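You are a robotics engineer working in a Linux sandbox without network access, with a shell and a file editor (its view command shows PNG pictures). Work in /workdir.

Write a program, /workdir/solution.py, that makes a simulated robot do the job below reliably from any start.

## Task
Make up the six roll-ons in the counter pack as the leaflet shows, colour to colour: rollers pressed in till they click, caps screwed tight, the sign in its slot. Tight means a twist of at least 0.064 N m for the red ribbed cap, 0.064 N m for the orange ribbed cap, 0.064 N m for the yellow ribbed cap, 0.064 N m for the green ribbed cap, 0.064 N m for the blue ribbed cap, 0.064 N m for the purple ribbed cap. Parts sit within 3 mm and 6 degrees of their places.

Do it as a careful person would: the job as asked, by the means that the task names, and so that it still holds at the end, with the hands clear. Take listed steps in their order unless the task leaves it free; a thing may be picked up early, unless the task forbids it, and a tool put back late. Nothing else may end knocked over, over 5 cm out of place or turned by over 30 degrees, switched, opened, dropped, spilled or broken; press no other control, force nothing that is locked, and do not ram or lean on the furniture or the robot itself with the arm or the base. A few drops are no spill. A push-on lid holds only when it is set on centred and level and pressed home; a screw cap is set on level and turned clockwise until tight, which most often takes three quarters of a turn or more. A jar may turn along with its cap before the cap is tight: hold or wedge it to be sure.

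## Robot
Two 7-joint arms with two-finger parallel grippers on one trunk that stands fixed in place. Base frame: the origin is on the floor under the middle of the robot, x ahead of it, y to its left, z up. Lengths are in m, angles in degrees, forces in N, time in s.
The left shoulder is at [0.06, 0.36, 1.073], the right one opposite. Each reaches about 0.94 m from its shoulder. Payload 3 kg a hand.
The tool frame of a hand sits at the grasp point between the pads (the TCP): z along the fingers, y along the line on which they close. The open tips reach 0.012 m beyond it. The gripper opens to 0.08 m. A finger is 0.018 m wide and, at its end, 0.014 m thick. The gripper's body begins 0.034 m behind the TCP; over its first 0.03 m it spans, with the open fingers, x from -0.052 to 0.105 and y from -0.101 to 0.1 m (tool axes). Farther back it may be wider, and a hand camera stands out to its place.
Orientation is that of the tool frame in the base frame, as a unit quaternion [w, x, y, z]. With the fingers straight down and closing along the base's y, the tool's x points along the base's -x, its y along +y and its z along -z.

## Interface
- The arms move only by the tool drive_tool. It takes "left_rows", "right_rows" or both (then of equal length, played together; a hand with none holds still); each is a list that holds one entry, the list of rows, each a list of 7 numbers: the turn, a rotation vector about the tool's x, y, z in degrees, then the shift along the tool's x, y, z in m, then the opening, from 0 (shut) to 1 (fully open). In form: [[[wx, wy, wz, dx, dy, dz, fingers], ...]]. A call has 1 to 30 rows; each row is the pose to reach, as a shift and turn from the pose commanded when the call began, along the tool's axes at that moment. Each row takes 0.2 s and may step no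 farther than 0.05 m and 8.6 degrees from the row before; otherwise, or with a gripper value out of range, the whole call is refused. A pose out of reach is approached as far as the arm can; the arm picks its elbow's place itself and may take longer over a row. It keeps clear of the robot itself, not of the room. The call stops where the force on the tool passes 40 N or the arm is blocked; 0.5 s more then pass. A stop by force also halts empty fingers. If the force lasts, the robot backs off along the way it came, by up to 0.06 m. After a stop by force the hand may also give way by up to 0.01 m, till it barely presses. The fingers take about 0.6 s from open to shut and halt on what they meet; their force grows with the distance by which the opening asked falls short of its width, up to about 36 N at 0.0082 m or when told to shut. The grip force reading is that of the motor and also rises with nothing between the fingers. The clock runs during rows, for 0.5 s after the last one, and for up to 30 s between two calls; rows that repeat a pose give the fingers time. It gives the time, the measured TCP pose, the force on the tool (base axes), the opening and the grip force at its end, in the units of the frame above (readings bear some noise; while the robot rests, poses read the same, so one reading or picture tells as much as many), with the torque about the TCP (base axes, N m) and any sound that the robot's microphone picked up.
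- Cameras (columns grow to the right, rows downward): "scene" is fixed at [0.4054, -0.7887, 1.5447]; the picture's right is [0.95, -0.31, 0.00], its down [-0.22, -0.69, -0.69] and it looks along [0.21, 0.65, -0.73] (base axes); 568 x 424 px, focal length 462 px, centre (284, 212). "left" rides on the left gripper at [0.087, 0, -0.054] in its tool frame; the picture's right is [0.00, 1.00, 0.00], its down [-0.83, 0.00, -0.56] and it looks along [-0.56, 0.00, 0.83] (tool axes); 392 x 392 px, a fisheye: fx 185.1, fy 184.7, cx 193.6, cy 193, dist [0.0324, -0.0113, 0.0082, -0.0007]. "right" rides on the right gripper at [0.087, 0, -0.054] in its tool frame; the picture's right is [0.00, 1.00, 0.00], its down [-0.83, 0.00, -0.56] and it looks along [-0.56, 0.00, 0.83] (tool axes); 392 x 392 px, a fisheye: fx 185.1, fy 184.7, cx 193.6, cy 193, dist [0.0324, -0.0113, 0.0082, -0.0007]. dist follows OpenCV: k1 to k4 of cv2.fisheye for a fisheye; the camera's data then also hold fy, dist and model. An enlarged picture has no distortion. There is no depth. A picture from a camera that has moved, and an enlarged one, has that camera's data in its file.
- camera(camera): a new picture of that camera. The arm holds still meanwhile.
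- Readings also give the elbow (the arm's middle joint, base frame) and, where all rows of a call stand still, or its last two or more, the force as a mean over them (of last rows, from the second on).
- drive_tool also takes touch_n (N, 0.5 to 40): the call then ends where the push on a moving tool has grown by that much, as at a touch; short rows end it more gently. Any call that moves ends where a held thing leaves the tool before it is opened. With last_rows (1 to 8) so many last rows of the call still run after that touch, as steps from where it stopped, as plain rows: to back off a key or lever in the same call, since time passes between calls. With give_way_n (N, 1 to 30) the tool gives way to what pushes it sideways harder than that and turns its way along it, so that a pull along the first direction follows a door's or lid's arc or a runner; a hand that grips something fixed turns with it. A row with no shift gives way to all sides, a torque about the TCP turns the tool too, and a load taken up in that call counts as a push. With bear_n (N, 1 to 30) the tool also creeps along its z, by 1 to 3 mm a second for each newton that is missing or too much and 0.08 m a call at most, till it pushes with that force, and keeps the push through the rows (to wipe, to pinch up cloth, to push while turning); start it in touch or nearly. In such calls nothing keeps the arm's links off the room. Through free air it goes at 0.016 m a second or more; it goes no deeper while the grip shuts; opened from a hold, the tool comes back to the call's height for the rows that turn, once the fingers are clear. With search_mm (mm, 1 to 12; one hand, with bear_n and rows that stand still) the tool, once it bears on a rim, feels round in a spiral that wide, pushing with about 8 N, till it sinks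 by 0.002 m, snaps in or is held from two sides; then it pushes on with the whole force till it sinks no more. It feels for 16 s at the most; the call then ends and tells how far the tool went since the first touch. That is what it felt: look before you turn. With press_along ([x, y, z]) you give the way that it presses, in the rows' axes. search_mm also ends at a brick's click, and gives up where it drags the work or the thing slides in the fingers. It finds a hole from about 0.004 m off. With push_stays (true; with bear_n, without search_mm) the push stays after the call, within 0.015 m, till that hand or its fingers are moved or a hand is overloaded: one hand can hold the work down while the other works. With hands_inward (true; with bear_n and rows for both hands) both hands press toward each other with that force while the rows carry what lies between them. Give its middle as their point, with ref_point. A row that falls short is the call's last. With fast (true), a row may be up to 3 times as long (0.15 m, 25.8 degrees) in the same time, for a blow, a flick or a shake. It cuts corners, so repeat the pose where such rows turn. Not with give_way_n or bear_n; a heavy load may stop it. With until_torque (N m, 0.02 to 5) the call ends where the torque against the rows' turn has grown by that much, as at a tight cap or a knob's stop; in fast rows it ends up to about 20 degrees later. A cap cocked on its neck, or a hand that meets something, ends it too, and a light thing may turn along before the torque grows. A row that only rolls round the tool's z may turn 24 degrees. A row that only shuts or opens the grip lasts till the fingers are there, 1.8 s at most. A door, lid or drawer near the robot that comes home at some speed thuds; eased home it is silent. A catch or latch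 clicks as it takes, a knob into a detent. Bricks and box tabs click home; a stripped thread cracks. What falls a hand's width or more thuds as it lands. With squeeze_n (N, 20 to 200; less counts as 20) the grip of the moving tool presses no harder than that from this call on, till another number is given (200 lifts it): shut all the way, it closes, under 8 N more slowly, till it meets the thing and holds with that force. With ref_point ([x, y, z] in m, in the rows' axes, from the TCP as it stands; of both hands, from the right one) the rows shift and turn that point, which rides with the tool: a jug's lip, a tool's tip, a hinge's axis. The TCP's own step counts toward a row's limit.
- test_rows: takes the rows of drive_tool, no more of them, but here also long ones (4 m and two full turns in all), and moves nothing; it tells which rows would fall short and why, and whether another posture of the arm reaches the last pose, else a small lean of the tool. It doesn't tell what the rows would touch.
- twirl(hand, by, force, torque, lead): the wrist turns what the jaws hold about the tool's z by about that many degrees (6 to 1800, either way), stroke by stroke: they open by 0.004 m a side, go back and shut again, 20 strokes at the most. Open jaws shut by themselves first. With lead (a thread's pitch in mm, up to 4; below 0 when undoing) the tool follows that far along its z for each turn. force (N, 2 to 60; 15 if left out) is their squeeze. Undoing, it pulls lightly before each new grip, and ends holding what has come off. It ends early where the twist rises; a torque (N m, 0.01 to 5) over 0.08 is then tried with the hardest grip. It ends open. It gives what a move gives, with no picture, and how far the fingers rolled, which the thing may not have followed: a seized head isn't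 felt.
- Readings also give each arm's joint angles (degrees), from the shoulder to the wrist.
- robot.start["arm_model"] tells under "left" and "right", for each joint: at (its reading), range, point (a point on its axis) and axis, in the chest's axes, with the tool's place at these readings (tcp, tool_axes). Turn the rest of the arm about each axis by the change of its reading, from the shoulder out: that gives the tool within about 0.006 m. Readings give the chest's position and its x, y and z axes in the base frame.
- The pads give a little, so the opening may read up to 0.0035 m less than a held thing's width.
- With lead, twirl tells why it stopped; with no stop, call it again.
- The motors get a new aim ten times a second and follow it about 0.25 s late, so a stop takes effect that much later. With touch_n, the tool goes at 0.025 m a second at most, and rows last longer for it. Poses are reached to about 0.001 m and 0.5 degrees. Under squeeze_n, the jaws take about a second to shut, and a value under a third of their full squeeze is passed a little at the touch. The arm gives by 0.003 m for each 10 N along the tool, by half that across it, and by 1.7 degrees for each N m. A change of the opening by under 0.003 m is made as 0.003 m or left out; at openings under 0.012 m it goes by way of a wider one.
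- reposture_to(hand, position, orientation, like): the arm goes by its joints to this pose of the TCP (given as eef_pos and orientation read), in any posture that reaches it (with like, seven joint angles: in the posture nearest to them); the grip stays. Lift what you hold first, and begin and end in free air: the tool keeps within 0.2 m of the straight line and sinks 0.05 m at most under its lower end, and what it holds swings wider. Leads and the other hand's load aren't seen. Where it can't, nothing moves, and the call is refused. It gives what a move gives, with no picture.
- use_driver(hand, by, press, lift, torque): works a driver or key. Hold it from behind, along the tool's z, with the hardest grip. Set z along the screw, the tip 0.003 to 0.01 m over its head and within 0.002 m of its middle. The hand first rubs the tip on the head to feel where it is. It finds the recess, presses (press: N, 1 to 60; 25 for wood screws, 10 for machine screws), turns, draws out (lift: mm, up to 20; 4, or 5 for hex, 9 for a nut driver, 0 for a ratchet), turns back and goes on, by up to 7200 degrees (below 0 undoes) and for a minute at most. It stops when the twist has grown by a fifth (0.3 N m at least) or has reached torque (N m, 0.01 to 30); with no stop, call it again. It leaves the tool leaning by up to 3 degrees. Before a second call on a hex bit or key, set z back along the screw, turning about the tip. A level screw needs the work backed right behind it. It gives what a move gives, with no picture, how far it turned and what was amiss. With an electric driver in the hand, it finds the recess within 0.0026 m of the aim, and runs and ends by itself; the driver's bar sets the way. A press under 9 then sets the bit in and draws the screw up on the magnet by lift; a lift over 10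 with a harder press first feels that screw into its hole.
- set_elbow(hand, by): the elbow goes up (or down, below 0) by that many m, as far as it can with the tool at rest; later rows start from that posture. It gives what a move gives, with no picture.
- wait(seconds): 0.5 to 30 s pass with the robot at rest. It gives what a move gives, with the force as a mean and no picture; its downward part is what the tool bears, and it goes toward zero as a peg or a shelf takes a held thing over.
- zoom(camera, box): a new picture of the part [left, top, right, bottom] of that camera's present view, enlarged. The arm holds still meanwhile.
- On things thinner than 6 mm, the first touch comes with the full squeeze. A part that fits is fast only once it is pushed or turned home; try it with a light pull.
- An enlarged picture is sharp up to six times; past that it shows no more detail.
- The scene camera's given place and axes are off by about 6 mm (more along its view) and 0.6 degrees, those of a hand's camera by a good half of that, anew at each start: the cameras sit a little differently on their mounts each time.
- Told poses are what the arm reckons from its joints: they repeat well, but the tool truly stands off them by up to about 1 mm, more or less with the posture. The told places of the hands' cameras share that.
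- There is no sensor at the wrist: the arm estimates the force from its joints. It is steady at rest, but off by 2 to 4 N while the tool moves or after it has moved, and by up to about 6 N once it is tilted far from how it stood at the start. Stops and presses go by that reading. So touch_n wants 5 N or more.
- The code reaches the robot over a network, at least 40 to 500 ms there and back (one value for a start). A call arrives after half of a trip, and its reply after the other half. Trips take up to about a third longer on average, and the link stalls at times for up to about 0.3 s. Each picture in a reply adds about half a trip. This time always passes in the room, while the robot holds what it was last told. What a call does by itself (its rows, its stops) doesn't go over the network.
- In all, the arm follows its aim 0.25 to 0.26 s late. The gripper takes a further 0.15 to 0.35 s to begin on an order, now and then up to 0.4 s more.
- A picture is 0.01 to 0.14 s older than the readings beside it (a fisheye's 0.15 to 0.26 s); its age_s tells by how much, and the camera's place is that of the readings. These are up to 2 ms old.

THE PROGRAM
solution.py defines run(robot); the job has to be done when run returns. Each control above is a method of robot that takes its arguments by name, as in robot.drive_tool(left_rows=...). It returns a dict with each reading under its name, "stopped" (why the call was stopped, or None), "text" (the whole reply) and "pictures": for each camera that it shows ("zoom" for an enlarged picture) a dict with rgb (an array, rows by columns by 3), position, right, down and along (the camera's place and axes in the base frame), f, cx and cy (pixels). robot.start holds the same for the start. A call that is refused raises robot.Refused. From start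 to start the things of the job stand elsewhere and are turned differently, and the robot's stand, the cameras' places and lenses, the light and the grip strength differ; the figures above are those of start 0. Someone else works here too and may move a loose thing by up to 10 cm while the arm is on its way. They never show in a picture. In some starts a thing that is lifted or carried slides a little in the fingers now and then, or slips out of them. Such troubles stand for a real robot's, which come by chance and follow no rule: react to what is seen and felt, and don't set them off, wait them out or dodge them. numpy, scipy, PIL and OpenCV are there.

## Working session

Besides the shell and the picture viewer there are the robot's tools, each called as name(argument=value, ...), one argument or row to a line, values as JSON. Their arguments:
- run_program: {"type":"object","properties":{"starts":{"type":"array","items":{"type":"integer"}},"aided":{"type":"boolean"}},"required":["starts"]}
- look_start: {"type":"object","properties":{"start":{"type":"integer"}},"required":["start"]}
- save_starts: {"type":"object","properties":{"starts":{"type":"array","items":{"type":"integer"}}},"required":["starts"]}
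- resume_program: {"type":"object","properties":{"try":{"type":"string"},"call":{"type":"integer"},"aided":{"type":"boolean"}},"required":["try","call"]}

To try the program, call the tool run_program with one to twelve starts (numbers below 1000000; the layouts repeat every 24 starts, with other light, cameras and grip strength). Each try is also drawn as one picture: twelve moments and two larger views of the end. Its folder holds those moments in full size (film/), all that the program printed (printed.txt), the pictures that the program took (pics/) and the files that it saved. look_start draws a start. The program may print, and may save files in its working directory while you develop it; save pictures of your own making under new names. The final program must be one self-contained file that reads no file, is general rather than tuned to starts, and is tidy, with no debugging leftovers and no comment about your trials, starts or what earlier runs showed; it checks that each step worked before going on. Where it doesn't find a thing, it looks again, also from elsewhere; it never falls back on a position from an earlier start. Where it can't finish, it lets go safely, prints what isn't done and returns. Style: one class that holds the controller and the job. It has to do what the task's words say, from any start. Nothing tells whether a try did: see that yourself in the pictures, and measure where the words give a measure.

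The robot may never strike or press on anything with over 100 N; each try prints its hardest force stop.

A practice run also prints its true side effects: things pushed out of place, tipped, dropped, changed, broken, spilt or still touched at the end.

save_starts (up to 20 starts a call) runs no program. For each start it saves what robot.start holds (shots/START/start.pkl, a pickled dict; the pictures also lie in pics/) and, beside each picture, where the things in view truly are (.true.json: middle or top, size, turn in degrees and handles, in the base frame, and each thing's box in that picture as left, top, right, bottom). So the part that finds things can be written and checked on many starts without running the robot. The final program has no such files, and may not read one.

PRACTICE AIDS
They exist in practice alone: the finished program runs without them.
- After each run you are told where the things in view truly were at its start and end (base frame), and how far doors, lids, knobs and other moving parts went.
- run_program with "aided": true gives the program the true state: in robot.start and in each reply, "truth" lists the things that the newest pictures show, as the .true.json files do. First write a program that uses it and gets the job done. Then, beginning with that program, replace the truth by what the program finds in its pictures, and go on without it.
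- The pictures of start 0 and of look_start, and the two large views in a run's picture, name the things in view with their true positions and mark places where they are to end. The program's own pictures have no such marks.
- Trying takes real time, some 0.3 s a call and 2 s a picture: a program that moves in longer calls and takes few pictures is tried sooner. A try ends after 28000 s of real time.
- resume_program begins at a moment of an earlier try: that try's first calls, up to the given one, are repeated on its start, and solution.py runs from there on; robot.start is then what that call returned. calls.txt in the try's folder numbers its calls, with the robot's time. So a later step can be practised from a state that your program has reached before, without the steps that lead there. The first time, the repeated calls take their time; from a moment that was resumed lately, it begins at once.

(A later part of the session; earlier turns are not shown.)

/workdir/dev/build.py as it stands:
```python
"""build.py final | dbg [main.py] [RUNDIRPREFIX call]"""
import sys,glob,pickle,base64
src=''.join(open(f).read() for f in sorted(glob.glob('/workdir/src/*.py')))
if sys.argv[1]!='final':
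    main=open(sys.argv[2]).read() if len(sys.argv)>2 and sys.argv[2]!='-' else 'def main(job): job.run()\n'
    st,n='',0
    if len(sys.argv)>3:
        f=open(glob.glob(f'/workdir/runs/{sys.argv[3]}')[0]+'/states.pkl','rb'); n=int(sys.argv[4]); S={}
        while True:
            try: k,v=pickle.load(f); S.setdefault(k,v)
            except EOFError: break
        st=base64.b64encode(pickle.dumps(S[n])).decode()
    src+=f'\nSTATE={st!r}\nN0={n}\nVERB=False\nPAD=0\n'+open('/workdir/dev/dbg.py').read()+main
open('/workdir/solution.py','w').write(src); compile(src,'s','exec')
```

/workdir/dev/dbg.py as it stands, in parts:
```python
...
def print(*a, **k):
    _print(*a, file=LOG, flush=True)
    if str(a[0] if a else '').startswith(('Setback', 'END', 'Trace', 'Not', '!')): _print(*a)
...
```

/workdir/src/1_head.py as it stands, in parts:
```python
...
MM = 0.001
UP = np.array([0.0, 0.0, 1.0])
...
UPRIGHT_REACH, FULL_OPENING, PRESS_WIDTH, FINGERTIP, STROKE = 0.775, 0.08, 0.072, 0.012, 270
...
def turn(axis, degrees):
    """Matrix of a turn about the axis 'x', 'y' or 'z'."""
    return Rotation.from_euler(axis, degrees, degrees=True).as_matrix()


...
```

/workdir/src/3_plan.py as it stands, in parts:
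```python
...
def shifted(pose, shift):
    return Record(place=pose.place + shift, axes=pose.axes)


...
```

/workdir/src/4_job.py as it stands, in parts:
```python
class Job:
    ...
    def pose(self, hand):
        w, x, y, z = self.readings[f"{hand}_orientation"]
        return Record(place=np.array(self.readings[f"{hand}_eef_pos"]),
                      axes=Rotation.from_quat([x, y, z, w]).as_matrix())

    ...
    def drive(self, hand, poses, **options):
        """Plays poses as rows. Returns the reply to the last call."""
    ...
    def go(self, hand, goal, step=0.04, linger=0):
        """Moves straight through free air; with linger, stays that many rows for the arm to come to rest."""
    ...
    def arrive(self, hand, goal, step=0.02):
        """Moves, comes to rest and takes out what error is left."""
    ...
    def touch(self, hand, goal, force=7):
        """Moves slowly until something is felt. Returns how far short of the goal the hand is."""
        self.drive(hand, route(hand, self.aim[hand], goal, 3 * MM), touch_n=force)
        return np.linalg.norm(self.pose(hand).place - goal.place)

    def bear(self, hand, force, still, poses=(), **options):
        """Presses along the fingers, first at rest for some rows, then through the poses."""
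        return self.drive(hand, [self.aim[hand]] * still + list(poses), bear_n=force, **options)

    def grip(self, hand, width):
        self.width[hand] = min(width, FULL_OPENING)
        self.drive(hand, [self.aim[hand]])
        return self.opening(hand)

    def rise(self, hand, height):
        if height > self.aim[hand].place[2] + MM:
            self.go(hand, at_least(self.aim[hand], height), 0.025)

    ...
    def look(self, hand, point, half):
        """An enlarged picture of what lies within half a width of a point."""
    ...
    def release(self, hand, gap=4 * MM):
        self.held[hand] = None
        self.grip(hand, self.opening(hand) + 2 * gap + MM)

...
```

resume_program(
  try="027_start4",
  call=410,
  aided=true,
)

```text
start 4: the program ran to its end; ended at 2926 s after 817 calls; force stops 0; side effects: ro roller on the floor; ro cap green on the floor; ro roller on the floor; ro cap purple on the floor; ro bottle green broken; ro bottle purple broken; picture: runs/028_start4/film.png
truly, at the start (base frame, m): counter pack middle [0.79, 0.04, 0.755], turned 71.0 degrees; red slim bottle middle [0.768, 0.399, 0.778], turned 54.0 degrees; orange slim bottle middle [0.64, 0.255, 0.778], turned -142.0 degrees; yellow slim bottle middle [0.807, 0.271, 0.778], turned 71.0 degrees; green slim bottle middle [0.657, 0.553, 0.75], turned -174.0 degrees; blue slim bottle middle [0.62, 0.377, 0.778], turned 84.0 degrees; purple slim bottle middle [0.544, 0.336, 0.772], turned 176.0 degrees; black sign middle [0.813, 0.376, 0.805], turned -88.0 degrees; roller plug middle [0.607, -0.11, 0.753], turned 28.0 degrees; red ribbed cap middle [0.861, -0.142, 0.75], turned -15.0 degrees; roller plug middle [0.731, -0.268, 0.753], turned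 -2.0 degrees; orange ribbed cap middle [0.651, -0.336, 0.757], turned 52.0 degrees; roller plug middle [0.654, -0.168, 0.753], turned -17.0 degrees; yellow ribbed cap middle [0.762, -0.186, 0.757], turned -67.0 degrees; roller plug middle [0.543, -0.266, 0.747], turned 174.0 degrees; green ribbed cap middle [0.596, -0.163, 0.757], turned -117.0 degrees
truly, at the end (base frame, m): counter pack middle [0.649, 0.027, 0.755], turned 70.0 degrees; red slim bottle middle [0.614, -0.027, 0.778], turned -143.0 degrees; orange slim bottle middle [0.636, 0.031, 0.778], turned 81.0 degrees; yellow slim bottle middle [0.657, 0.089, 0.778], turned -142.0 degrees; green slim bottle middle [-34.954, -7.783, -59.968], turned -20.0 degrees; blue slim bottle middle [0.683, 0.014, 0.778], turned -67.0 degrees; purple slim bottle middle [-36.953, -7.778, -59.969], turned -144.0 degrees; black sign middle [0.813, 0.376, 0.805], turned -88.0 degrees; roller plug middle [0.636, 0.031, 0.813], turned 26.0 degrees; red ribbed cap middle [0.614, -0.027, 0.814], turned -51.0 degrees; roller plug middle [0.472, 0.368, 0.012], turned -128.0 degrees; orange ribbed cap middle [0.636, 0.031, 0.814], turned 19.0 degrees; roller plug middle [0.657, 0.089, 0.813], turned 20.0 degrees; yellow ribbed cap middle [0.657, 0.089, 0.814], turned 52.0 degrees; roller plug middle [0.614, -0.027, 0.813], turned -3.0 degrees; green ribbed cap middle [0.506, 0.415, 0.011], turned 134.0 degrees
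Setback: the fingers met something beside the plug.
Setback: the left hand did not get there (out of reach).
Setback: the left hand did not get there (out of reach).
Setback: the left hand did not get there (out of reach).
Setback: the left hand did not get there (out of reach).
END 1227 calls t 2925.7 cpu 86 done 18 fast 12 sign False
```

```bash
cd /workdir; grep -v "^\[.*survey$" runs/028_start4/log.txt | cut -c1-230 | sed -n 1,400p | awk 'NR<=75'
```

```text
  survey pack err [0.5 0.3] 0.4 sign True c1:86 c5:86 c2:82 c0:76 c4:73 c3:64 p:52 p:51 p:48 mount [-4.6 -1.7 -2.  -0.1 -0.2 -0.2] [-1.1 -1.2  5.  -0.6  0.2  0.1]
*[471 t1048 c15] bring_pack_near
*[471 t1048 c15] advance plug
  INSP plug q0.61 vote 1.00 err [-0.8  0.6 -0.2] tilt 90 (est 90)
[475 t1075 c16] pick right hand over m-1.2 plugNone [ 607.8 -110.6  753.2] yaw48 lean0
  touch [482] short 0.8 z 760.4 F[-1.8 -0.7  1.4]
  grip 8.4 F[-0.6 -0.2  0.7]
*[484 t1092 c16] hand_over right
  touch [494] short 0.6 z 871.4 F[-1.3 -0.2 -0.5]
  grip 12.9 F[-2.8 -2.5 -0.3]
*[500 t1129 c16] put_in left 1
  sight pack err [0.5 0.2] 0.5 moved [-0.   0.1] -0.0 HELD plug [ 1.1  0.5 -0.9] tilt 1 (est 0)
  touch [506] short 4.2 z 823.6 F[1.  1.6 0.7]
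*[508 t1148 c17] secure plug 1
  touch [513] short 7.5 z 836.4 F[1.  1.1 1.3]
   [514] heard: snap
  bear [514] 25  at [633.8  35.3 834.8] F[ 0.1  1.3 24.2] op 0.0
*[515 t1163 c17] advance plug
  INSP plug q0.55 vote 1.00 err [-0.4  1.2 -0.2] tilt 90 (est 90)
[521 t1180 c18] pick right hand over m0.7 plugNone [ 726.4 -163.2  753.2] yaw47 lean0
  touch [527] short 0.2 z 760.1 F[-1.9 -0.1  1. ]
  grip 8.4 F[-1.9  0.1  1.4]
*[529 t1196 c18] hand_over right
  touch [538] short 0.6 z 871.6 F[-0.5  1.2 -2.1]
  grip 12.5 F[-0.5  0.6 -2.2]
*[544 t1232 c18] put_in left 5
  sight pack err [0.3 0.5] 0.6 moved [ 0.2 -0.3] -0.1 HELD plug [0.1 0.1 0.5] tilt 1 (est 0)
  touch [550] short 5.5 z 825.0 F[0.9 1.2 2.3]
*[552 t1251 c18] secure plug 5
  touch [557] short 8.1 z 837.1 F[1.8 3.  2.3]
   [558] heard: snap
  bear [558] 25  at [701.   76.8 835.2] F[-1.7  3.  25.1] op 0.0
*[559 t1266 c19] advance plug
[559 t1266 c22] make_room  -3.207545115141907
  INSP plug q0.67 vote 1.00 err [ 0.5  1.5 -0.2] tilt 90 (est 90)
[565 t1291 c34] pick right fetch m-4.7 plugNone [ 653.5 -169.5  753.2] yaw-68 lean10
  touch [571] short 7.6 z 769.0 F[-2.8 -1.  -0.2]
Setback: the fingers met something beside the plug.
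  survey pack err [0.2 0.3] -0.5 sign True c5:85 c1:85 c2:81 c0:78 c4:74 c3:68 p:47 mount [-4.6 -1.7 -2.  -0.1 -0.2 -0.2] [-1.1 -1.2  5.  -0.6  0.2  0.1]
*[632 t1390 c45] bring_pack_near
*[632 t1390 c45] advance plug
[632 t1390 c48] make_room  -2.7121416745865705
  INSP plug q0.51 vote 1.00 err [ 1.1  1.1 -0.2] tilt 90 (est 90)
[636 t1423 c59] pick right fetch m-4.1 plugNone [ 652.9 -169.1  753.2] yaw-61 lean0
  touch [641] short 0.7 z 760.0 F[-1.9 -0.7  1.6]
  grip 19.8 F[-2.1 -0.6  1.4]
[643 t1444 c59] set_down right
  touch [647] short 0.3 z 759.9 F[-2.4 -0.4  2.1]
*[649 t1454 c60] advance plug
  INSP plug q0.61 vote 1.00 err [-0.4  0.5 -0.2] tilt 90 (est 90)
[653 t1463 c61] pick right hand over m1.0 plugNone [ 743.4 -257.5  753.2] yaw19 lean0
  touch [660] short 0.6 z 760.3 F[-2.5 -0.6  0.4]
  grip 8.4 F[-2.9 -1.5  0.6]
*[662 t1483 c61] hand_over right
  touch [672] short 0.9 z 870.6 F[-0.3 -2.5 -1.3]
  grip 12.9 F[ 0.4 -1.7 -1.5]
*[678 t1519 c61] put_in left 2
  sight pack err [0.1 0.7] -0.4 moved [ 0.1 -0.4] -0.1 HELD plug [ 0.7  0.3 -1.1] tilt 0 (est 0)
  touch [684] short 4.2 z 823.7 F[0.  0.8 2.1]
*[686 t1538 c62] secure plug 2
  touch [691] short 7.9 z 836.9 F[-0.3  1.6  2.2]
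   [692] heard: snap
  bear [692] 25  at [653.9  92.6 835. ] F[ 0.4  1.1 25.7] op 0.0
*[693 t1553 c62] advance cap
   [694] left hand out of reach, approached as far as the arm can: row 9 (row 9: joint 1 at its end (1 is at the shoulder); short by 0.02 m and 8.0 degrees)
Setback: the left hand did not get there (out of reach).
   [695] left hand out of reach, approached as far as the arm can: row 3 (row 3: joint 1 at its end (1 is at the shoulder); short by 0.025 m and 0.0 degrees)
Setback: the left hand did not get there (out of reach).
   [696] left hand out of reach, approached as far as the arm can: row 2 (row 2: joint 1 at its end (1 is at the shoulder); short by 0.025 m and 0.0 degrees)
Setback: the left hand did not get there (out of reach).
   [697] left hand out of reach, approached as far as the arm can: row 1 (row 1: joint 1 at its end (1 is at the shoulder); short by 0.008 m and 0.0 degrees)
Setback: the left hand did not get there (out of reach).
   [698] left hand out of reach, approached as far as the arm can: row 2 (row 2: joint 1 at its end (1 is at the shoulder); short by 0.016 m and 0.0 degrees)
  survey pack err [0.3 0.4] -0.5 sign True c5:90 c1:86 c2:86 c0:79 c4:74 c3:64 mount [-4.6 -1.7 -2.  -0.1 -0.2 -0.2] [-1.1 -1.2  5.  -0.6  0.2  0.1]
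*[757 t1636 c71] bring_pack_near
```

```bash
cd /workdir; grep -v "^\[.*survey$" runs/028_start4/log.txt | cut -c1-200 | awk 'NR>75' | grep -v "^  grip\|INSP" | head -150
```

```text
*[757 t1636 c71] advance cap
[762 t1662 c73] pick left fetch m0.0 cap3 [ 594.8 -163.5  756.5] yaw78 lean0
  touch [768] short 0.8 z 759.4 F[ 0.1  0.5 -0.1]
[770 t1679 c73] set_down left
  touch [774] short 0.5 z 760.0 F[1.5 3.  1.1]
*[776 t1691 c74] advance cap
[782 t1707 c75] pick right hand over m1.0 cap3 [ 602.8 -119.1  756.5] yaw33 lean0
  touch [788] short 0.3 z 759.7 F[-2.3 -0.9  0.7]
*[790 t1723 c75] hand_over right
  touch [799] short 0.8 z 874.8 F[ 0.  -0.8 -3.2]
*[805 t1760 c75] put_in left 3
  sight pack err [ 0.1 -0.2] -0.5 moved [0.2 0.5] 0.0 HELD cap [ 0.8 -0.2 -0. ] tilt 0 (est 0)
  touch [811] short 5.6 z 835.6 F[0.2 0.2 1.6]
*[813 t1780 c76] secure cap 3
  bear [819] 12  at [658.  -38.9 825.4] F[-4.3  1.6 12.6] op 19.8
  bear [825] 12  at [658.7 -39.3 823.7] F[-3.   1.4 12.1] op 19.8
  bear [832] 14  at [659.  -39.4 822.1] F[-2.7  0.4 14.2] op 19.8
  bear [839] 28  at [660.4 -40.5 820.3] F[-4.4  4.4 28.4] op 20.1
  touch [846] short 5.0 z 838.9 F[0.6 0.3 0.5]
*[847 t1884 c76] advance cap
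[853 t1901 c77] pick right hand over m-0.7 cap1 [ 650.5 -336.3  756.5] yaw95 lean10
  touch [859] short 0.7 z 765.3 F[-1.8  0.4  1.2]
*[861 t1917 c77] hand_over right
   [863] heard: crash, thud
  touch [870] short 0.6 z 870.6 F[ 1.8 -0.6 -0.7]
*[876 t1955 c77] put_in left 1
  sight pack err [ 0.3 -0. ] 0.3 moved [ 0.8 -1.1] 0.2 HELD cap [ 0.5  0.2 -0. ] tilt 1 (est 1)
  touch [882] short 5.2 z 835.2 F[ 3.4  2.  -0.4]
*[884 t1975 c77] secure cap 1
  bear [890] 12  at [632.9  35.  825.7] F[-1.4  1.6 13.2] op 20.1
  bear [897] 12  at [633.   34.8 824. ] F[-1.9  1.  10.8] op 20.1
  bear [904] 14  at [633.1  34.9 821.6] F[-1.1  2.3 13.3] op 20.1
  bear [911] 28  at [634.3  34.6 818.8] F[-5.8  4.  28.2] op 20.1
  touch [918] short 6.7 z 840.6 F[0.3 1.2 0. ]
*[919 t2082 c78] advance cap
[925 t2101 c78] pick right hand over m0.3 cap4 [ 762.7 -122.9  756.5] yaw67 lean10
  touch [931] short 0.8 z 764.7 F[-2.4 -0.7  1.9]
*[933 t2118 c78] hand_over right
  touch [942] short 1.2 z 870.8 F[ 0.7 -0.7 -1.3]
*[948 t2153 c79] put_in left 4
  sight pack err [0.7 0.5] 0.3 moved [ 0.7 -0.5] -0.0 HELD cap None no truth
  touch [954] short 2.7 z 832.7 F[-0.8  1.7  2.6]
*[956 t2174 c79] secure cap 4
  bear [963] 12  at [681.   18.4 825.6] F[-0.5  3.  12.4] op 19.8
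  bear [970] 12  at [681.1  18.  823.9] F[ 0.1  4.3 10.3] op 19.8
  bear [977] 14  at [681.8  18.5 821.9] F[-2.7  3.2 14.5] op 19.8
  bear [984] 28  at [683.   16.9 819.7] F[-1.   5.  28.2] op 20.1
  touch [991] short 6.6 z 840.5 F[0.8 2.8 0.9]
*[992 t2284 c79] advance cap
[998 t2301 c80] pick right hand over m1.0 cap2 [ 763.9 -193.8  756.5] yaw-38 lean0
  touch [1004] short 0.5 z 759.9 F[-3.1 -2.   0.1]
*[1006 t2318 c80] hand_over right
  touch [1015] short 0.6 z 874.0 F[-0.4  0.9 -2.3]
*[1021 t2355 c80] put_in left 2
  sight pack err [0.1 0.6] 0.1 moved [-0.5 -3.1] -0.8 HELD cap [ 0.   0.3 -1.8] tilt 0 (est 0)
  touch [1027] short 3.3 z 833.3 F[0.9 1.3 0.4]
*[1029 t2375 c81] secure cap 2
  bear [1035] 12  at [654.8  89.9 825.4] F[-3.7  4.5 11.7] op 20.1
  bear [1041] 12  at [654.9  89.6 823.4] F[-2.8  2.4 12.7] op 20.1
  bear [1048] 14  at [655.3  90.1 822.1] F[-2.9  2.5 11.9] op 19.8
  bear [1055] 28  at [656.5  88.6 819.5] F[-4.5  4.7 29. ] op 20.1
  touch [1062] short 6.5 z 840.5 F[-0.7  1.8  0.3]
*[1063 t2480 c81] advance cap
[1069 t2498 c82] pick right hand over m0.3 cap5 [ 808.9 -282.9  756.5] yaw-108 lean10
  touch [1075] short 0.6 z 765.2 F[-1.4 -1.   2.1]
*[1077 t2514 c82] hand_over right
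  touch [1086] short 1.6 z 871.2 F[ 1.2 -0.8 -2.2]
*[1092 t2554 c82] put_in left 5
  sight pack err [ 0.4 -0.1] 0.5 moved [ 0.7 -0.4] -0.4 HELD cap None no truth
  touch [1098] short 3.2 z 833.1 F[-1.7  3.6  3.1]
*[1100 t2574 c82] secure cap 5
  bear [1106] 12  at [702.3  72.2 825.8] F[-1.5  1.8  8.1] op 20.1
  bear [1112] 12  at [702.4  72.2 823.6] F[-1.   2.  13.1] op 20.1
  bear [1119] 14  at [703.2  71.6 822.1] F[ 0.3  1.3 14.9] op 20.1
  bear [1126] 28  at [704.3  71.6 819.7] F[-4.3  6.4 28.5] op 20.1
  touch [1133] short 4.8 z 838.8 F[-0.2  2.   2.5]
*[1134 t2678 c83] advance cap
[1140 t2697 c84] pick right fetch m-1.9 cap0 [ 861.2 -142.1  750.5] yaw105 lean30
  touch [1146] short 0.6 z 757.1 F[-2.  -1.   0.9]
[1148 t2713 c84] set_down right
  touch [1152] short 1.0 z 759.6 F[-1.4 -0.7  2.9]
*[1154 t2728 c85] advance cap
[1158 t2737 c85] pick right hand over m1.0 cap0 [ 781.7 -165.   756.5] yaw31 lean0
  touch [1164] short 0.5 z 760.2 F[-2.5 -0.9  2.5]
*[1166 t2754 c85] hand_over right
   [1168] heard: crash, thud
  touch [1175] short 0.7 z 903.0 F[-1.1  1.1 -2.1]
*[1181 t2790 c86] put_in left 0
  sight pack err [ 0.5 -0.3] -0.5 moved [1.  0.3] -0.0 HELD cap [ 0.5  0.1 -2.2] tilt 1 (est 0)
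  touch [1187] short 3.5 z 833.5 F[0.5 1.7 1.8]
*[1189 t2810 c86] secure cap 0
  bear [1196] 12  at [612.5 -26.2 826.3] F[-1.8  2.9 11.6] op 19.8
  bear [1203] 12  at [613.4 -27.2 823.8] F[-1.   2.7  9.3] op 19.8
  bear [1210] 14  at [613.4 -26.8 821.8] F[-2.9  5.9 16.7] op 19.8
  bear [1217] 28  at [614.5 -27.7 820.1] F[-3.4  4.2 29.5] op 20.1
  touch [1224] short 6.5 z 840.5 F[ 1.5  1.7 -0.2]
END 1227 calls t 2925.7 cpu 86 done 18 fast 12 sign False
```

```bash
cd /workdir; sed -n 838,865p runs/028_start4/calls.txt | cut -c1-220; ls runs/028_start4/film; ls runs/028_start4/pics | tail -3
```

```text
838 1862.4 s drive_tool
839 1869.2 s drive_tool
840 1871.4 s drive_tool
841 1872.7 s drive_tool
842 1874.3 s drive_tool
843 1876.6 s drive_tool
844 1878.8 s drive_tool
845 1881.2 s drive_tool
846 1883.2 s drive_tool
847 1884.5 s drive_tool
848 1886.5 s drive_tool
849 1891.6 s drive_tool
850 1895.6 s drive_tool
851 1896.0 s zoom
852 1901.0 s drive_tool
853 1901.4 s zoom
854 1903.7 s drive_tool
855 1906.0 s drive_tool
856 1908.2 s drive_tool
857 1910.5 s drive_tool
858 1910.9 s zoom
859 1914.0 s drive_tool
860 1915.4 s drive_tool
861 1916.7 s drive_tool
862 1920.8 s drive_tool
863 1924.3 s drive_tool
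864 1927.2 s drive_tool
865 1929.5 s drive_tool
00_898s.png
01_1000s.png
02_1126s.png
03_1250s.png
04_1390s.png
05_1542s.png
06_1800s.png
07_2002s.png
08_2220s.png
09_2465s.png
10_2737s.png
11_2926s.png
993_zoom.png
999_zoom.json
999_zoom.png
```

View /workdir/runs/028_start4/film.png

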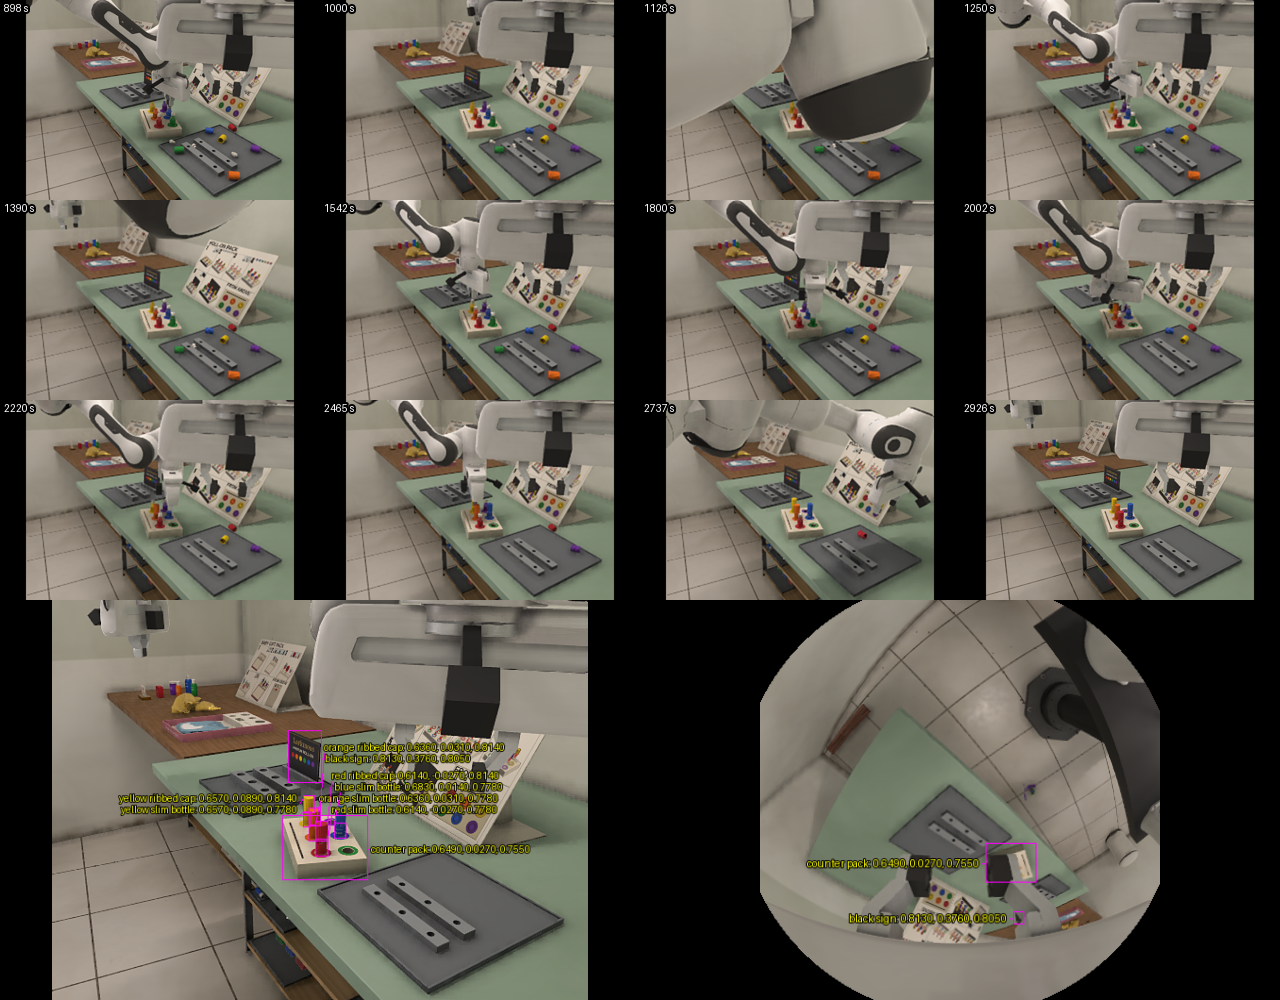

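```bash
cd /workdir; cat > dev/m4.py <<'E'
def main(job):
    r=job.robot; h='left'
    def show(tag):
        t=r.last; print('!',tag,t['left_eef_pos'],'op',t['left_opening'],'gf',t['left_grasp_force'],t['left_force'],t['stopped'],t.get('heard'))
    job.readings.update(r.wait(seconds=0.5)); job.aim[h]=job.pose(h); job.width[h]=0; show('start')
    p=job.pose(h).place
    job.look(h,p-[0,0,.015],.04)
    job.touch(h,Record(place=np.r_[p[:2],.834],axes=job.aim[h].axes),6); show('touch'); print('!',r.last['text'][-500:])
    job.look(h,p-[0,0,.02],.04)
    job.rise(h,.868); show('rise'); r.wait(seconds=1); job.look(h,job.pose(h).place-[0,0,.015],.04)
    print('!',[(t['name'],t['centre']) for t in r.truth if 'green' in t['name']])
E
python3 dev/build.py dbg dev/m4.py '028*' 813
```

```text
(no output)
```

resume_program(
  try="028_start4",
  call=845,
  aided=true,
)

```text
start 4: the program ran to its end; ended at 1890 s after 7 calls; force stops 0; side effects: ro cap green is still touched; picture: runs/029_start4/film.png
truly, at the start (base frame, m): counter pack middle [0.79, 0.04, 0.755], turned 71.0 degrees; red slim bottle middle [0.768, 0.399, 0.778], turned 54.0 degrees; orange slim bottle middle [0.64, 0.255, 0.778], turned -142.0 degrees; yellow slim bottle middle [0.807, 0.271, 0.778], turned 71.0 degrees; green slim bottle middle [0.657, 0.553, 0.75], turned -174.0 degrees; blue slim bottle middle [0.62, 0.377, 0.778], turned 84.0 degrees; purple slim bottle middle [0.544, 0.336, 0.772], turned 176.0 degrees; black sign middle [0.813, 0.376, 0.805], turned -88.0 degrees; roller plug middle [0.607, -0.11, 0.753], turned 28.0 degrees; red ribbed cap middle [0.861, -0.142, 0.75], turned -15.0 degrees; roller plug middle [0.731, -0.268, 0.753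], turned -2.0 degrees; orange ribbed cap middle [0.651, -0.336, 0.757], turned 52.0 degrees; roller plug middle [0.654, -0.168, 0.753], turned -17.0 degrees; yellow ribbed cap middle [0.762, -0.186, 0.757], turned -67.0 degrees; roller plug middle [0.543, -0.266, 0.747], turned 174.0 degrees; green ribbed cap middle [0.596, -0.163, 0.757], turned -117.0 degrees
truly, at the end (base frame, m): counter pack middle [0.646, 0.031, 0.755], turned 71.0 degrees; red slim bottle middle [0.612, -0.023, 0.778], turned -136.0 degrees; orange slim bottle middle [0.633, 0.036, 0.778], turned 68.0 degrees; yellow slim bottle middle [0.654, 0.094, 0.778], turned -149.0 degrees; green slim bottle middle [0.66, -0.039, 0.807], turned 177.0 degrees; blue slim bottle middle [0.68, 0.02, 0.778], turned -66.0 degrees; purple slim bottle middle [0.701, 0.078, 0.778], turned 58.0 degrees; black sign middle [0.813, 0.376, 0.805], turned -88.0 degrees; roller plug middle [0.633, 0.036, 0.813], turned 13.0 degrees; red ribbed cap middle [0.861, -0.142, 0.75], turned -15.0 degrees; roller plug middle [0.701, 0.078, 0.813], turned 130.0 degrees; orange ribbed cap middle [0.651, -0.336, 0.757], turned 52.0 degrees; roller plug middle [0.654, 0.094, 0.813], turned 14.0 degrees; yellow ribbed cap middle [0.765, -0.193, 0.757], turned -69.0 degrees; roller plug middle [0.612, -0.023, 0.813], turned 4.0 degrees; green ribbed cap middle [0.661, -0.04, 0.843], turned -48.0 degrees
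! start [0.6576, -0.0376, 0.8489] op 0.019 gf 37.4 [2.8, 1.9, -2.3] None None
! touch [0.6579, -0.0384, 0.8389] op 0.019 gf 38.1 [1.5, 0.5, 0.4] stopped in row 5 (left hand): the force on the tool changed by as much as was asked; the commanded pose now lies on the row's line, as far along as the tool got None
! : [-0.13, 0.02, 0.26]
right_opening: 0.0304
right_grasp_force: 0.0
right_joint angles: [-76.1, -48.1, 53.6, 141.6, 38.3, 75.6, -89.7]
right_elbow: [0.0761, -0.1472, 1.3201]
left joints allow a turn about the tool's z of: [50.0, -320.0]
chest position: [-0.0001, -0.0, 1.0729]
chest axes: [[1.0, 0.0, 0.0], [0.0, 1.0, 0.0], [0.0, 0.0, 1.0]]
stopped in row 5 (left hand): the force on the tool changed by as much as was asked; the commanded pose now lies on the row's line, as far along as the tool got
! rise [0.6575, -0.0381, 0.8676] op 0.019 gf 37.1 [0.3, 1.9, -1.9] None None
! [('green slim bottle', [0.66, -0.039, 0.807]), ('green ribbed cap', [0.661, -0.04, 0.843])]
END 820 calls t 1889.1 cpu 1 done 13 fast 6 sign False
```

```bash
cd /workdir; cat > dev/m4.py <<'E'
def main(job):
    r=job.robot; h='left'
    def show(tag):
        t=r.last; print('!',tag,t['left_eef_pos'],'op',t['left_opening'],'gf',t['left_grasp_force'],t['left_force'],t['left_moment'],t['stopped'],t.get('heard'))
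    job.readings.update(r.wait(seconds=0.5)); job.aim[h]=job.pose(h); job.width[h]=0; show('start')
    job.held[h]=None
    start=job.aim[h]
    job.bear(h, 28, 5, [Record(place=start.place, axes=start.axes @ turn("z", angle)) for angle in np.linspace(0, STROKE, 25)]); show('bear'); print('!',r.last['text'][-300:])
    job.readings.update(r.wait(seconds=1)); show('wait')
    job.release(h,5*MM); show('release')
    job.rise(h,.859); show('rise')
E
python3 dev/build.py dbg dev/m4.py '028*' 813
```

```text
(no output)
```

resume_program(
  try="028_start4",
  call=838,
  aided=true,
)

```text
start 4: the program ran to its end; ended at 1876 s after 5 calls; force stops 0; side effects: none; picture: runs/030_start4/film.png
truly, at the start (base frame, m): counter pack middle [0.79, 0.04, 0.755], turned 71.0 degrees; red slim bottle middle [0.768, 0.399, 0.778], turned 54.0 degrees; orange slim bottle middle [0.64, 0.255, 0.778], turned -142.0 degrees; yellow slim bottle middle [0.807, 0.271, 0.778], turned 71.0 degrees; green slim bottle middle [0.657, 0.553, 0.75], turned -174.0 degrees; blue slim bottle middle [0.62, 0.377, 0.778], turned 84.0 degrees; purple slim bottle middle [0.544, 0.336, 0.772], turned 176.0 degrees; black sign middle [0.813, 0.376, 0.805], turned -88.0 degrees; roller plug middle [0.607, -0.11, 0.753], turned 28.0 degrees; red ribbed cap middle [0.861, -0.142, 0.75], turned -15.0 degrees; roller plug middle [0.731, -0.268, 0.753], turned -2.0 degrees; orange ribbed cap middle [0.651, -0.336, 0.757], turned 52.0 degrees; roller plug middle [0.654, -0.168, 0.753], turned -17.0 degrees; yellow ribbed cap middle [0.762, -0.186, 0.757], turned -67.0 degrees; roller plug middle [0.543, -0.266, 0.747], turned 174.0 degrees; green ribbed cap middle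 [0.596, -0.163, 0.757], turned -117.0 degrees
truly, at the end (base frame, m): counter pack middle [0.646, 0.031, 0.755], turned 71.0 degrees; red slim bottle middle [0.613, -0.023, 0.778], turned -136.0 degrees; orange slim bottle middle [0.633, 0.036, 0.778], turned 68.0 degrees; yellow slim bottle middle [0.654, 0.094, 0.778], turned -149.0 degrees; green slim bottle middle [0.66, -0.039, 0.778], turned 177.0 degrees; blue slim bottle middle [0.68, 0.02, 0.778], turned -66.0 degrees; purple slim bottle middle [0.701, 0.078, 0.778], turned 58.0 degrees; black sign middle [0.813, 0.376, 0.805], turned -88.0 degrees; roller plug middle [0.633, 0.036, 0.813], turned 13.0 degrees; red ribbed cap middle [0.861, -0.142, 0.75], turned -15.0 degrees; roller plug middle [0.701, 0.078, 0.813], turned 130.0 degrees; orange ribbed cap middle [0.651, -0.336, 0.757], turned 52.0 degrees; roller plug middle [0.654, 0.094, 0.813], turned 14.0 degrees; yellow ribbed cap middle [0.765, -0.193, 0.757], turned -69.0 degrees; roller plug middle [0.613, -0.023, 0.813], turned 4.0 degrees; green ribbed cap middle [0.66, -0.039, 0.814], turned -48.0 degrees
! start [0.6582, -0.038, 0.8219] op 0.0198 gf 37.4 [1.0, 3.2, -0.4] [-0.22, 0.24, 0.07] None None
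! bear [0.6604, -0.0406, 0.8202] op 0.0201 gf 37.9 [-6.0, 3.9, 29.1] [0.24, 0.03, 0.01] None None
! _force: 0.0
right_joint angles: [-76.1, -48.1, 53.6, 141.6, 38.3, 75.7, -89.8]
right_elbow: [0.0761, -0.1472, 1.3201]
left joints allow a turn about the tool's z of: [50.0, -320.0]
chest position: [-0.0008, 0.0002, 1.0731]
chest axes: [[1.0, 0.0, 0.0008], [0.0, 1.0, -0.0001], [-0.0008, 0.0001, 1.0]]
! wait [0.6606, -0.0409, 0.8201] op 0.0201 gf 38.4 [-5.1, 3.2, 27.7] [0.14, 0.04, -0.01] None None
! release [0.6608, -0.0408, 0.8206] op 0.0312 gf 0.0 [-0.8, 1.9, 1.4] [-0.15, 0.01, 0.06] None None
! rise [0.6589, -0.0382, 0.8419] op 0.0312 gf 0.1 [0.1, 1.4, -2.3] [-0.09, 0.19, 0.05] None None
END 818 calls t 1876.0 cpu 1 done 13 fast 6 sign False
```

```bash
cd /workdir; cat > dev/m4.py <<'E'
def main(job):
    r=job.robot; h='left'
    def show(tag):
        t=r.last; print('!',tag,t['left_eef_pos'],'op',t['left_opening'],t['left_force'],t['stopped'],t.get('heard'),[l for l in t['text'].split('\n')[-2:] if 'chest' not in l])
    def wait(tag): job.readings.update(r.wait(seconds=1)); show(tag)
    wait('start'); job.aim[h]=job.pose(h); job.width[h]=0
    job.held[h]=None
    start=job.aim[h]
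    job.bear(h, 28, 5, [Record(place=start.place, axes=start.axes @ turn("z", angle)) for angle in np.linspace(0, STROKE, 25)]); show('bear')
    job.release(h,5*MM); show('release')
    wait('wait')
    job.drive(h,[job.aim[h]]*4); show('still')
    job.drive(h,[shifted(job.aim[h],.01*UP)]*4); show('up10')
    wait('wait')
    job.drive(h,[shifted(job.aim[h],.01*UP)]*4); show('up10')
    wait('wait')
E
python3 dev/build.py dbg dev/m4.py '028*' 813
```

```text
(no output)
```

resume_program(
  try="028_start4",
  call=838,
  aided=true,
)

```text
start 4: the program ran to its end; ended at 1884 s after 9 calls; force stops 0; side effects: none; picture: runs/031_start4/film.png
truly, at the start (base frame, m): counter pack middle [0.79, 0.04, 0.755], turned 71.0 degrees; red slim bottle middle [0.768, 0.399, 0.778], turned 54.0 degrees; orange slim bottle middle [0.64, 0.255, 0.778], turned -142.0 degrees; yellow slim bottle middle [0.807, 0.271, 0.778], turned 71.0 degrees; green slim bottle middle [0.657, 0.553, 0.75], turned -174.0 degrees; blue slim bottle middle [0.62, 0.377, 0.778], turned 84.0 degrees; purple slim bottle middle [0.544, 0.336, 0.772], turned 176.0 degrees; black sign middle [0.813, 0.376, 0.805], turned -88.0 degrees; roller plug middle [0.607, -0.11, 0.753], turned 28.0 degrees; red ribbed cap middle [0.861, -0.142, 0.75], turned -15.0 degrees; roller plug middle [0.731, -0.268, 0.753], turned -2.0 degrees; orange ribbed cap middle [0.651, -0.336, 0.757], turned 52.0 degrees; roller plug middle [0.654, -0.168, 0.753], turned -17.0 degrees; yellow ribbed cap middle [0.762, -0.186, 0.757], turned -67.0 degrees; roller plug middle [0.543, -0.266, 0.747], turned 174.0 degrees; green ribbed cap middle [0.596, -0.163, 0.757], turned -117.0 degrees
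truly, at the end (base frame, m): counter pack middle [0.646, 0.031, 0.755], turned 71.0 degrees; red slim bottle middle [0.612, -0.023, 0.778], turned -136.0 degrees; orange slim bottle middle [0.633, 0.036, 0.778], turned 68.0 degrees; yellow slim bottle middle [0.654, 0.094, 0.778], turned -149.0 degrees; green slim bottle middle [0.66, -0.039, 0.778], turned 177.0 degrees; blue slim bottle middle [0.68, 0.02, 0.778], turned -66.0 degrees; purple slim bottle middle [0.701, 0.078, 0.778], turned 58.0 degrees; black sign middle [0.813, 0.376, 0.805], turned -88.0 degrees; roller plug middle [0.633, 0.036, 0.813], turned 13.0 degrees; red ribbed cap middle [0.861, -0.142, 0.75], turned -15.0 degrees; roller plug middle [0.701, 0.078, 0.813], turned 130.0 degrees; orange ribbed cap middle [0.651, -0.336, 0.757], turned 52.0 degrees; roller plug middle [0.654, 0.094, 0.813], turned 14.0 degrees; yellow ribbed cap middle [0.765, -0.193, 0.757], turned -69.0 degrees; roller plug middle [0.612, -0.023, 0.813], turned 4.0 degrees; green ribbed cap middle [0.66, -0.039, 0.814], turned -48.0 degrees
! start [0.6582, -0.038, 0.8219] op 0.0198 [0.9, 3.2, -0.5] None None []
! bear [0.6603, -0.0403, 0.8202] op 0.0201 [-5.4, 3.2, 26.1] None None []
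! release [0.6605, -0.0405, 0.8206] op 0.0312 [0.2, 0.9, -0.1] None None []
! wait [0.6605, -0.0405, 0.8207] op 0.0312 [0.3, 1.1, -0.1] None None []
! still [0.6605, -0.0405, 0.8207] op 0.0312 [0.3, 1.1, -0.1] None None []
! up10 [0.6581, -0.0382, 0.8128] op 0.0312 [1.0, 0.9, -0.7] None None []
! wait [0.658, -0.0382, 0.8128] op 0.0312 [0.8, 0.7, -0.7] None None []
! up10 [0.6581, -0.0385, 0.8225] op 0.0312 [2.3, 1.7, -2.3] None None []
! wait [0.6581, -0.0385, 0.8224] op 0.0312 [2.6, 1.6, -2.3] None None []
END 822 calls t 1883.9 cpu 0 done 13 fast 6 sign False
```

```bash
cd /workdir
cat > dev/m4.py <<'E'
def main(job):
    r=job.robot; h='left'
    job.readings.update(r.wait(seconds=1)); job.aim[h]=job.pose(h); job.width[h]=0; job.held[h]=None
    home=job.aim[h]; res={0:[],10:[],20:[],28:[]}
    def rel():
        job.look(h,home.place-[0,0,.02],.05)
        y={t['name']:t['yaw'] for t in r.truth if 'green' in t['name']}
        return (y.get('green ribbed cap',np.nan)-y.get('green slim bottle',np.nan))%360
    print('! rel at start',rel())
    for rep in range(12):
        job.width[h]=.031; job.drive(h,[job.aim[h]]); job.arrive(h,home)
        for F in (0,10,0,20,0,28):
            s=job.aim[h]; rows=[Record(place=s.place, axes=s.axes @ turn("z", a)) for a in np.linspace(0, 36, 7)]
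            if F:
                job.grip(h,0); job.drive(h,[s]*(3+F//4)+rows,bear_n=F); res[F].append(r.last['left_moment'][2])
                f=r.last['left_force'][2]
                job.drive(h,[shifted(job.aim[h],.00064*f*UP)]*3); job.aim[h]=job.pose(h); job.grip(h,.031)
                job.go(h,Record(place=home.place,axes=job.aim[h].axes),linger=3)
            else:
                job.drive(h,rows); res[0].append(r.last['left_moment'][2])
            if rep==0 and F: print('! rel after',F,rel())
    for F,v in res.items(): print('!',F,'mean %.3f se %.3f'%(np.mean(v),np.std(v)/np.sqrt(len(v))))
    z=np.array(res[0]).reshape(-1,3)
    for i,F in enumerate((10,20,28)):
        d=np.array(res[F])-z[:,i]; print('! diff',F,'%.3f +- %.3f'%(d.mean(),d.std()/np.sqrt(len(d))))
    print('! rel end',rel())
E
python3 dev/build.py dbg dev/m4.py '028*' 813
```

```text
(no output)
```

resume_program(
  try="028_start4",
  call=838,
  aided=true,
)

```text
start 4: the program ran to its end; ended at 2464 s after 277 calls; force stops 0; side effects: none; picture: runs/032_start4/film.png
truly, at the start (base frame, m): counter pack middle [0.79, 0.04, 0.755], turned 71.0 degrees; red slim bottle middle [0.768, 0.399, 0.778], turned 54.0 degrees; orange slim bottle middle [0.64, 0.255, 0.778], turned -142.0 degrees; yellow slim bottle middle [0.807, 0.271, 0.778], turned 71.0 degrees; green slim bottle middle [0.657, 0.553, 0.75], turned -174.0 degrees; blue slim bottle middle [0.62, 0.377, 0.778], turned 84.0 degrees; purple slim bottle middle [0.544, 0.336, 0.772], turned 176.0 degrees; black sign middle [0.813, 0.376, 0.805], turned -88.0 degrees; roller plug middle [0.607, -0.11, 0.753], turned 28.0 degrees; red ribbed cap middle [0.861, -0.142, 0.75], turned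 -15.0 degrees; roller plug middle [0.731, -0.268, 0.753], turned -2.0 degrees; orange ribbed cap middle [0.651, -0.336, 0.757], turned 52.0 degrees; roller plug middle [0.654, -0.168, 0.753], turned -17.0 degrees; yellow ribbed cap middle [0.762, -0.186, 0.757], turned -67.0 degrees; roller plug middle [0.543, -0.266, 0.747], turned 174.0 degrees; green ribbed cap middle [0.596, -0.163, 0.757], turned -117.0 degrees
truly, at the end (base frame, m): counter pack middle [0.648, 0.035, 0.755], turned 69.0 degrees; red slim bottle middle [0.613, -0.018, 0.778], turned -137.0 degrees; orange slim bottle middle [0.635, 0.04, 0.778], turned 66.0 degrees; yellow slim bottle middle [0.658, 0.097, 0.778], turned -150.0 degrees; green slim bottle middle [0.659, -0.036, 0.778], turned -107.0 degrees; blue slim bottle middle [0.682, 0.022, 0.778], turned -68.0 degrees; purple slim bottle middle [0.705, 0.079, 0.778], turned 55.0 degrees; black sign middle [0.813, 0.376, 0.805], turned -88.0 degrees; roller plug middle [0.635, 0.04, 0.813], turned 11.0 degrees; red ribbed cap middle [0.861, -0.142, 0.75], turned -15.0 degrees; roller plug middle [0.705, 0.079, 0.813], turned 128.0 degrees; orange ribbed cap middle [0.651, -0.336, 0.757], turned 52.0 degrees; roller plug middle [0.658, 0.097, 0.813], turned 12.0 degrees; yellow ribbed cap middle [0.765, -0.193, 0.757], turned -69.0 degrees; roller plug middle [0.613, -0.018, 0.813], turned 4.0 degrees; green ribbed cap middle [0.659, -0.036, 0.814], turned 29.0 degrees
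! rel at start 144.0
! rel after 10 144.0
! rel after 20 135.0
! rel after 28 135.0
! 0 mean -0.005 se 0.013
! 10 mean 0.020 se 0.015
! 20 mean 0.079 se 0.020
! 28 mean 0.056 se 0.022
! diff 10 0.041 +- 0.026
! diff 20 0.078 +- 0.033
! diff 28 0.052 +- 0.039
! rel end 136.0
END 1090 calls t 2463.2 cpu 1 done 13 fast 6 sign False
```

```bash
cd /workdir; cat > dev/m4.py <<'E'
def main(job):
    r=job.robot; h='left'
    job.readings.update(r.wait(seconds=1)); job.aim[h]=job.pose(h); job.width[h]=0; job.held[h]=None
    home=job.aim[h]; res={4:[],16:[],29:[]}
    for rep in range(24):
        job.width[h]=.031; job.drive(h,[job.aim[h]]); job.go(h,home,linger=5); job.grip(h,0)
        for F in (4,16,29)*3:
            s=job.aim[h]; rows=[Record(place=s.place, axes=s.axes @ turn("z", a)) for a in (6,29)]
            job.drive(h,[s]*9+rows,bear_n=F); res[F].append((r.last['left_moment'][2],r.last['left_force'][2]))
        job.drive(h,[shifted(job.aim[h],.00064*r.last['left_force'][2]*UP)]*4); job.aim[h]=job.pose(h)
    for F,v in res.items(): v=np.array(v); print('!',F,'F %.1f mean %.3f se %.3f'%(v[:,1].mean(),v[:,0].mean(),v[:,0].std()/np.sqrt(len(v))))
    for F in (16,29):
        d=np.array(res[F])[:,0]-np.array(res[4])[:,0]; print('! diff',F,'%.3f +- %.3f'%(d.mean(),d.std()/np.sqrt(len(d))))
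    job.grip(h,.031)
E
python3 dev/build.py dbg dev/m4.py '028*' 813
```

```text
(no output)
```

resume_program(
  try="028_start4",
  call=838,
  aided=true,
)

```text
start 4: the program ran to its end; ended at 2878 s after 337 calls; force stops 0; side effects: none; picture: runs/033_start4/film.png
truly, at the start (base frame, m): counter pack middle [0.79, 0.04, 0.755], turned 71.0 degrees; red slim bottle middle [0.768, 0.399, 0.778], turned 54.0 degrees; orange slim bottle middle [0.64, 0.255, 0.778], turned -142.0 degrees; yellow slim bottle middle [0.807, 0.271, 0.778], turned 71.0 degrees; green slim bottle middle [0.657, 0.553, 0.75], turned -174.0 degrees; blue slim bottle middle [0.62, 0.377, 0.778], turned 84.0 degrees; purple slim bottle middle [0.544, 0.336, 0.772], turned 176.0 degrees; black sign middle [0.813, 0.376, 0.805], turned -88.0 degrees; roller plug middle [0.607, -0.11, 0.753], turned 28.0 degrees; red ribbed cap middle [0.861, -0.142, 0.75], turned -15.0 degrees; roller plug middle [0.731, -0.268, 0.753], turned -2.0 degrees; orange ribbed cap middle [0.651, -0.336, 0.757], turned 52.0 degrees; roller plug middle [0.654, -0.168, 0.753], turned -17.0 degrees; yellow ribbed cap middle [0.762, -0.186, 0.757], turned -67.0 degrees; roller plug middle [0.543, -0.266, 0.747], turned 174.0 degrees; green ribbed cap middle [0.596, -0.163, 0.757], turned -117.0 degrees
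truly, at the end (base frame, m): counter pack middle [0.652, 0.034, 0.755], turned 65.0 degrees; red slim bottle middle [0.613, -0.016, 0.778], turned -140.0 degrees; orange slim bottle middle [0.64, 0.04, 0.778], turned 62.0 degrees; yellow slim bottle middle [0.667, 0.096, 0.778], turned -155.0 degrees; green slim bottle middle [0.658, -0.037, 0.778], turned -55.0 degrees; blue slim bottle middle [0.685, 0.019, 0.778], turned -72.0 degrees; purple slim bottle middle [0.712, 0.074, 0.778], turned 51.0 degrees; black sign middle [0.813, 0.376, 0.805], turned -88.0 degrees; roller plug middle [0.64, 0.04, 0.813], turned 7.0 degrees; red ribbed cap middle [0.861, -0.142, 0.75], turned -15.0 degrees; roller plug middle [0.712, 0.074, 0.813], turned 124.0 degrees; orange ribbed cap middle [0.651, -0.336, 0.757], turned 52.0 degrees; roller plug middle [0.667, 0.096, 0.813], turned 8.0 degrees; yellow ribbed cap middle [0.765, -0.193, 0.757], turned -69.0 degrees; roller plug middle [0.613, -0.016, 0.813], turned 0.0 degrees; green ribbed cap middle [0.658, -0.037, 0.814], turned 80.0 degrees
! 4 F 4.7 mean -0.008 se 0.008
! 16 F 15.8 mean 0.028 se 0.008
! 29 F 28.5 mean 0.053 se 0.007
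! diff 16 0.035 +- 0.012
! diff 29 0.061 +- 0.010
END 1150 calls t 2878.3 cpu 2 done 13 fast 6 sign False
```

```bash
cd /workdir; cat > dev/m4.py <<'E'
def main(job):
    r=job.robot; h='left'
    job.readings.update(r.wait(seconds=1)); job.aim[h]=job.pose(h); job.width[h]=0; job.held[h]=None
    home=job.aim[h]
    def rel():
        job.look(h,home.place-[0,0,.02],.05)
        y={t['name']:t['yaw'] for t in r.truth if 'green' in t['name']}
        return (y.get('green ribbed cap',np.nan)-y.get('green slim bottle',np.nan))%360
    print('!',rel(),[t for t in r.truth if 'green ribbed' in t['name']])
    def stroke(F,deg):
        job.width[h]=.031; job.drive(h,[job.aim[h]]); job.go(h,Record(place=home.place,axes=home.axes@turn('z',135-deg/2)),linger=5); job.grip(h,0)
        s=job.aim[h]; job.drive(h,[s]*9+[Record(place=s.place, axes=s.axes @ turn("z", a)) for a in np.linspace(0,deg,15)[1:]],bear_n=F)
        f=r.last['left_force'][2]
        job.drive(h,[shifted(job.aim[h],.00064*f*UP)]*4); job.aim[h]=job.pose(h)
        return f'{F}:{rel():.0f}'
    print('! undo',stroke(28,-120))
    print('! up',*[stroke(F,100) for F in (2,4,6,8,10,12,14,16,18,20,22,24,27,30)])
    print('! down',*[stroke(F,-30) for F in (4,8,10,12,14,16,18,20,24,28)])
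    print('! up20',stroke(20,150),stroke(20,150))
    print('! down',*[stroke(F,-30) for F in (4,8,10,12,14,16,18,20,24)])
    print('! up30',stroke(30,150),stroke(30,150))
    res=[]
    for rep in range(5):
        job.width[h]=.031; job.drive(h,[job.aim[h]]); job.go(h,home,linger=5); job.grip(h,0)
        for k in range(9):
            s=job.aim[h]; job.drive(h,[s]*5+[Record(place=s.place, axes=s.axes @ turn("z", a)) for a in (6,29)],bear_n=29)
            v=[r.last['left_moment'][2]]
            for t in (.5,2,8): v.append(r.wait(seconds=t)['left_moment'][2])
            res.append(v); f=r.last['left_force'][2]
        job.drive(h,[shifted(job.aim[h],.00064*f*UP)]*4); job.aim[h]=job.pose(h)
    res=np.array(res); print('! decay',res.mean(0)*1e3,res.std(0)*1e3)
    job.grip(h,.031); print('! free',np.mean([r.wait(seconds=3)['left_moment'][2] for _ in range(45)]))
E
python3 dev/build.py dbg dev/m4.py '028*' 813
```

```text
(no output)
```

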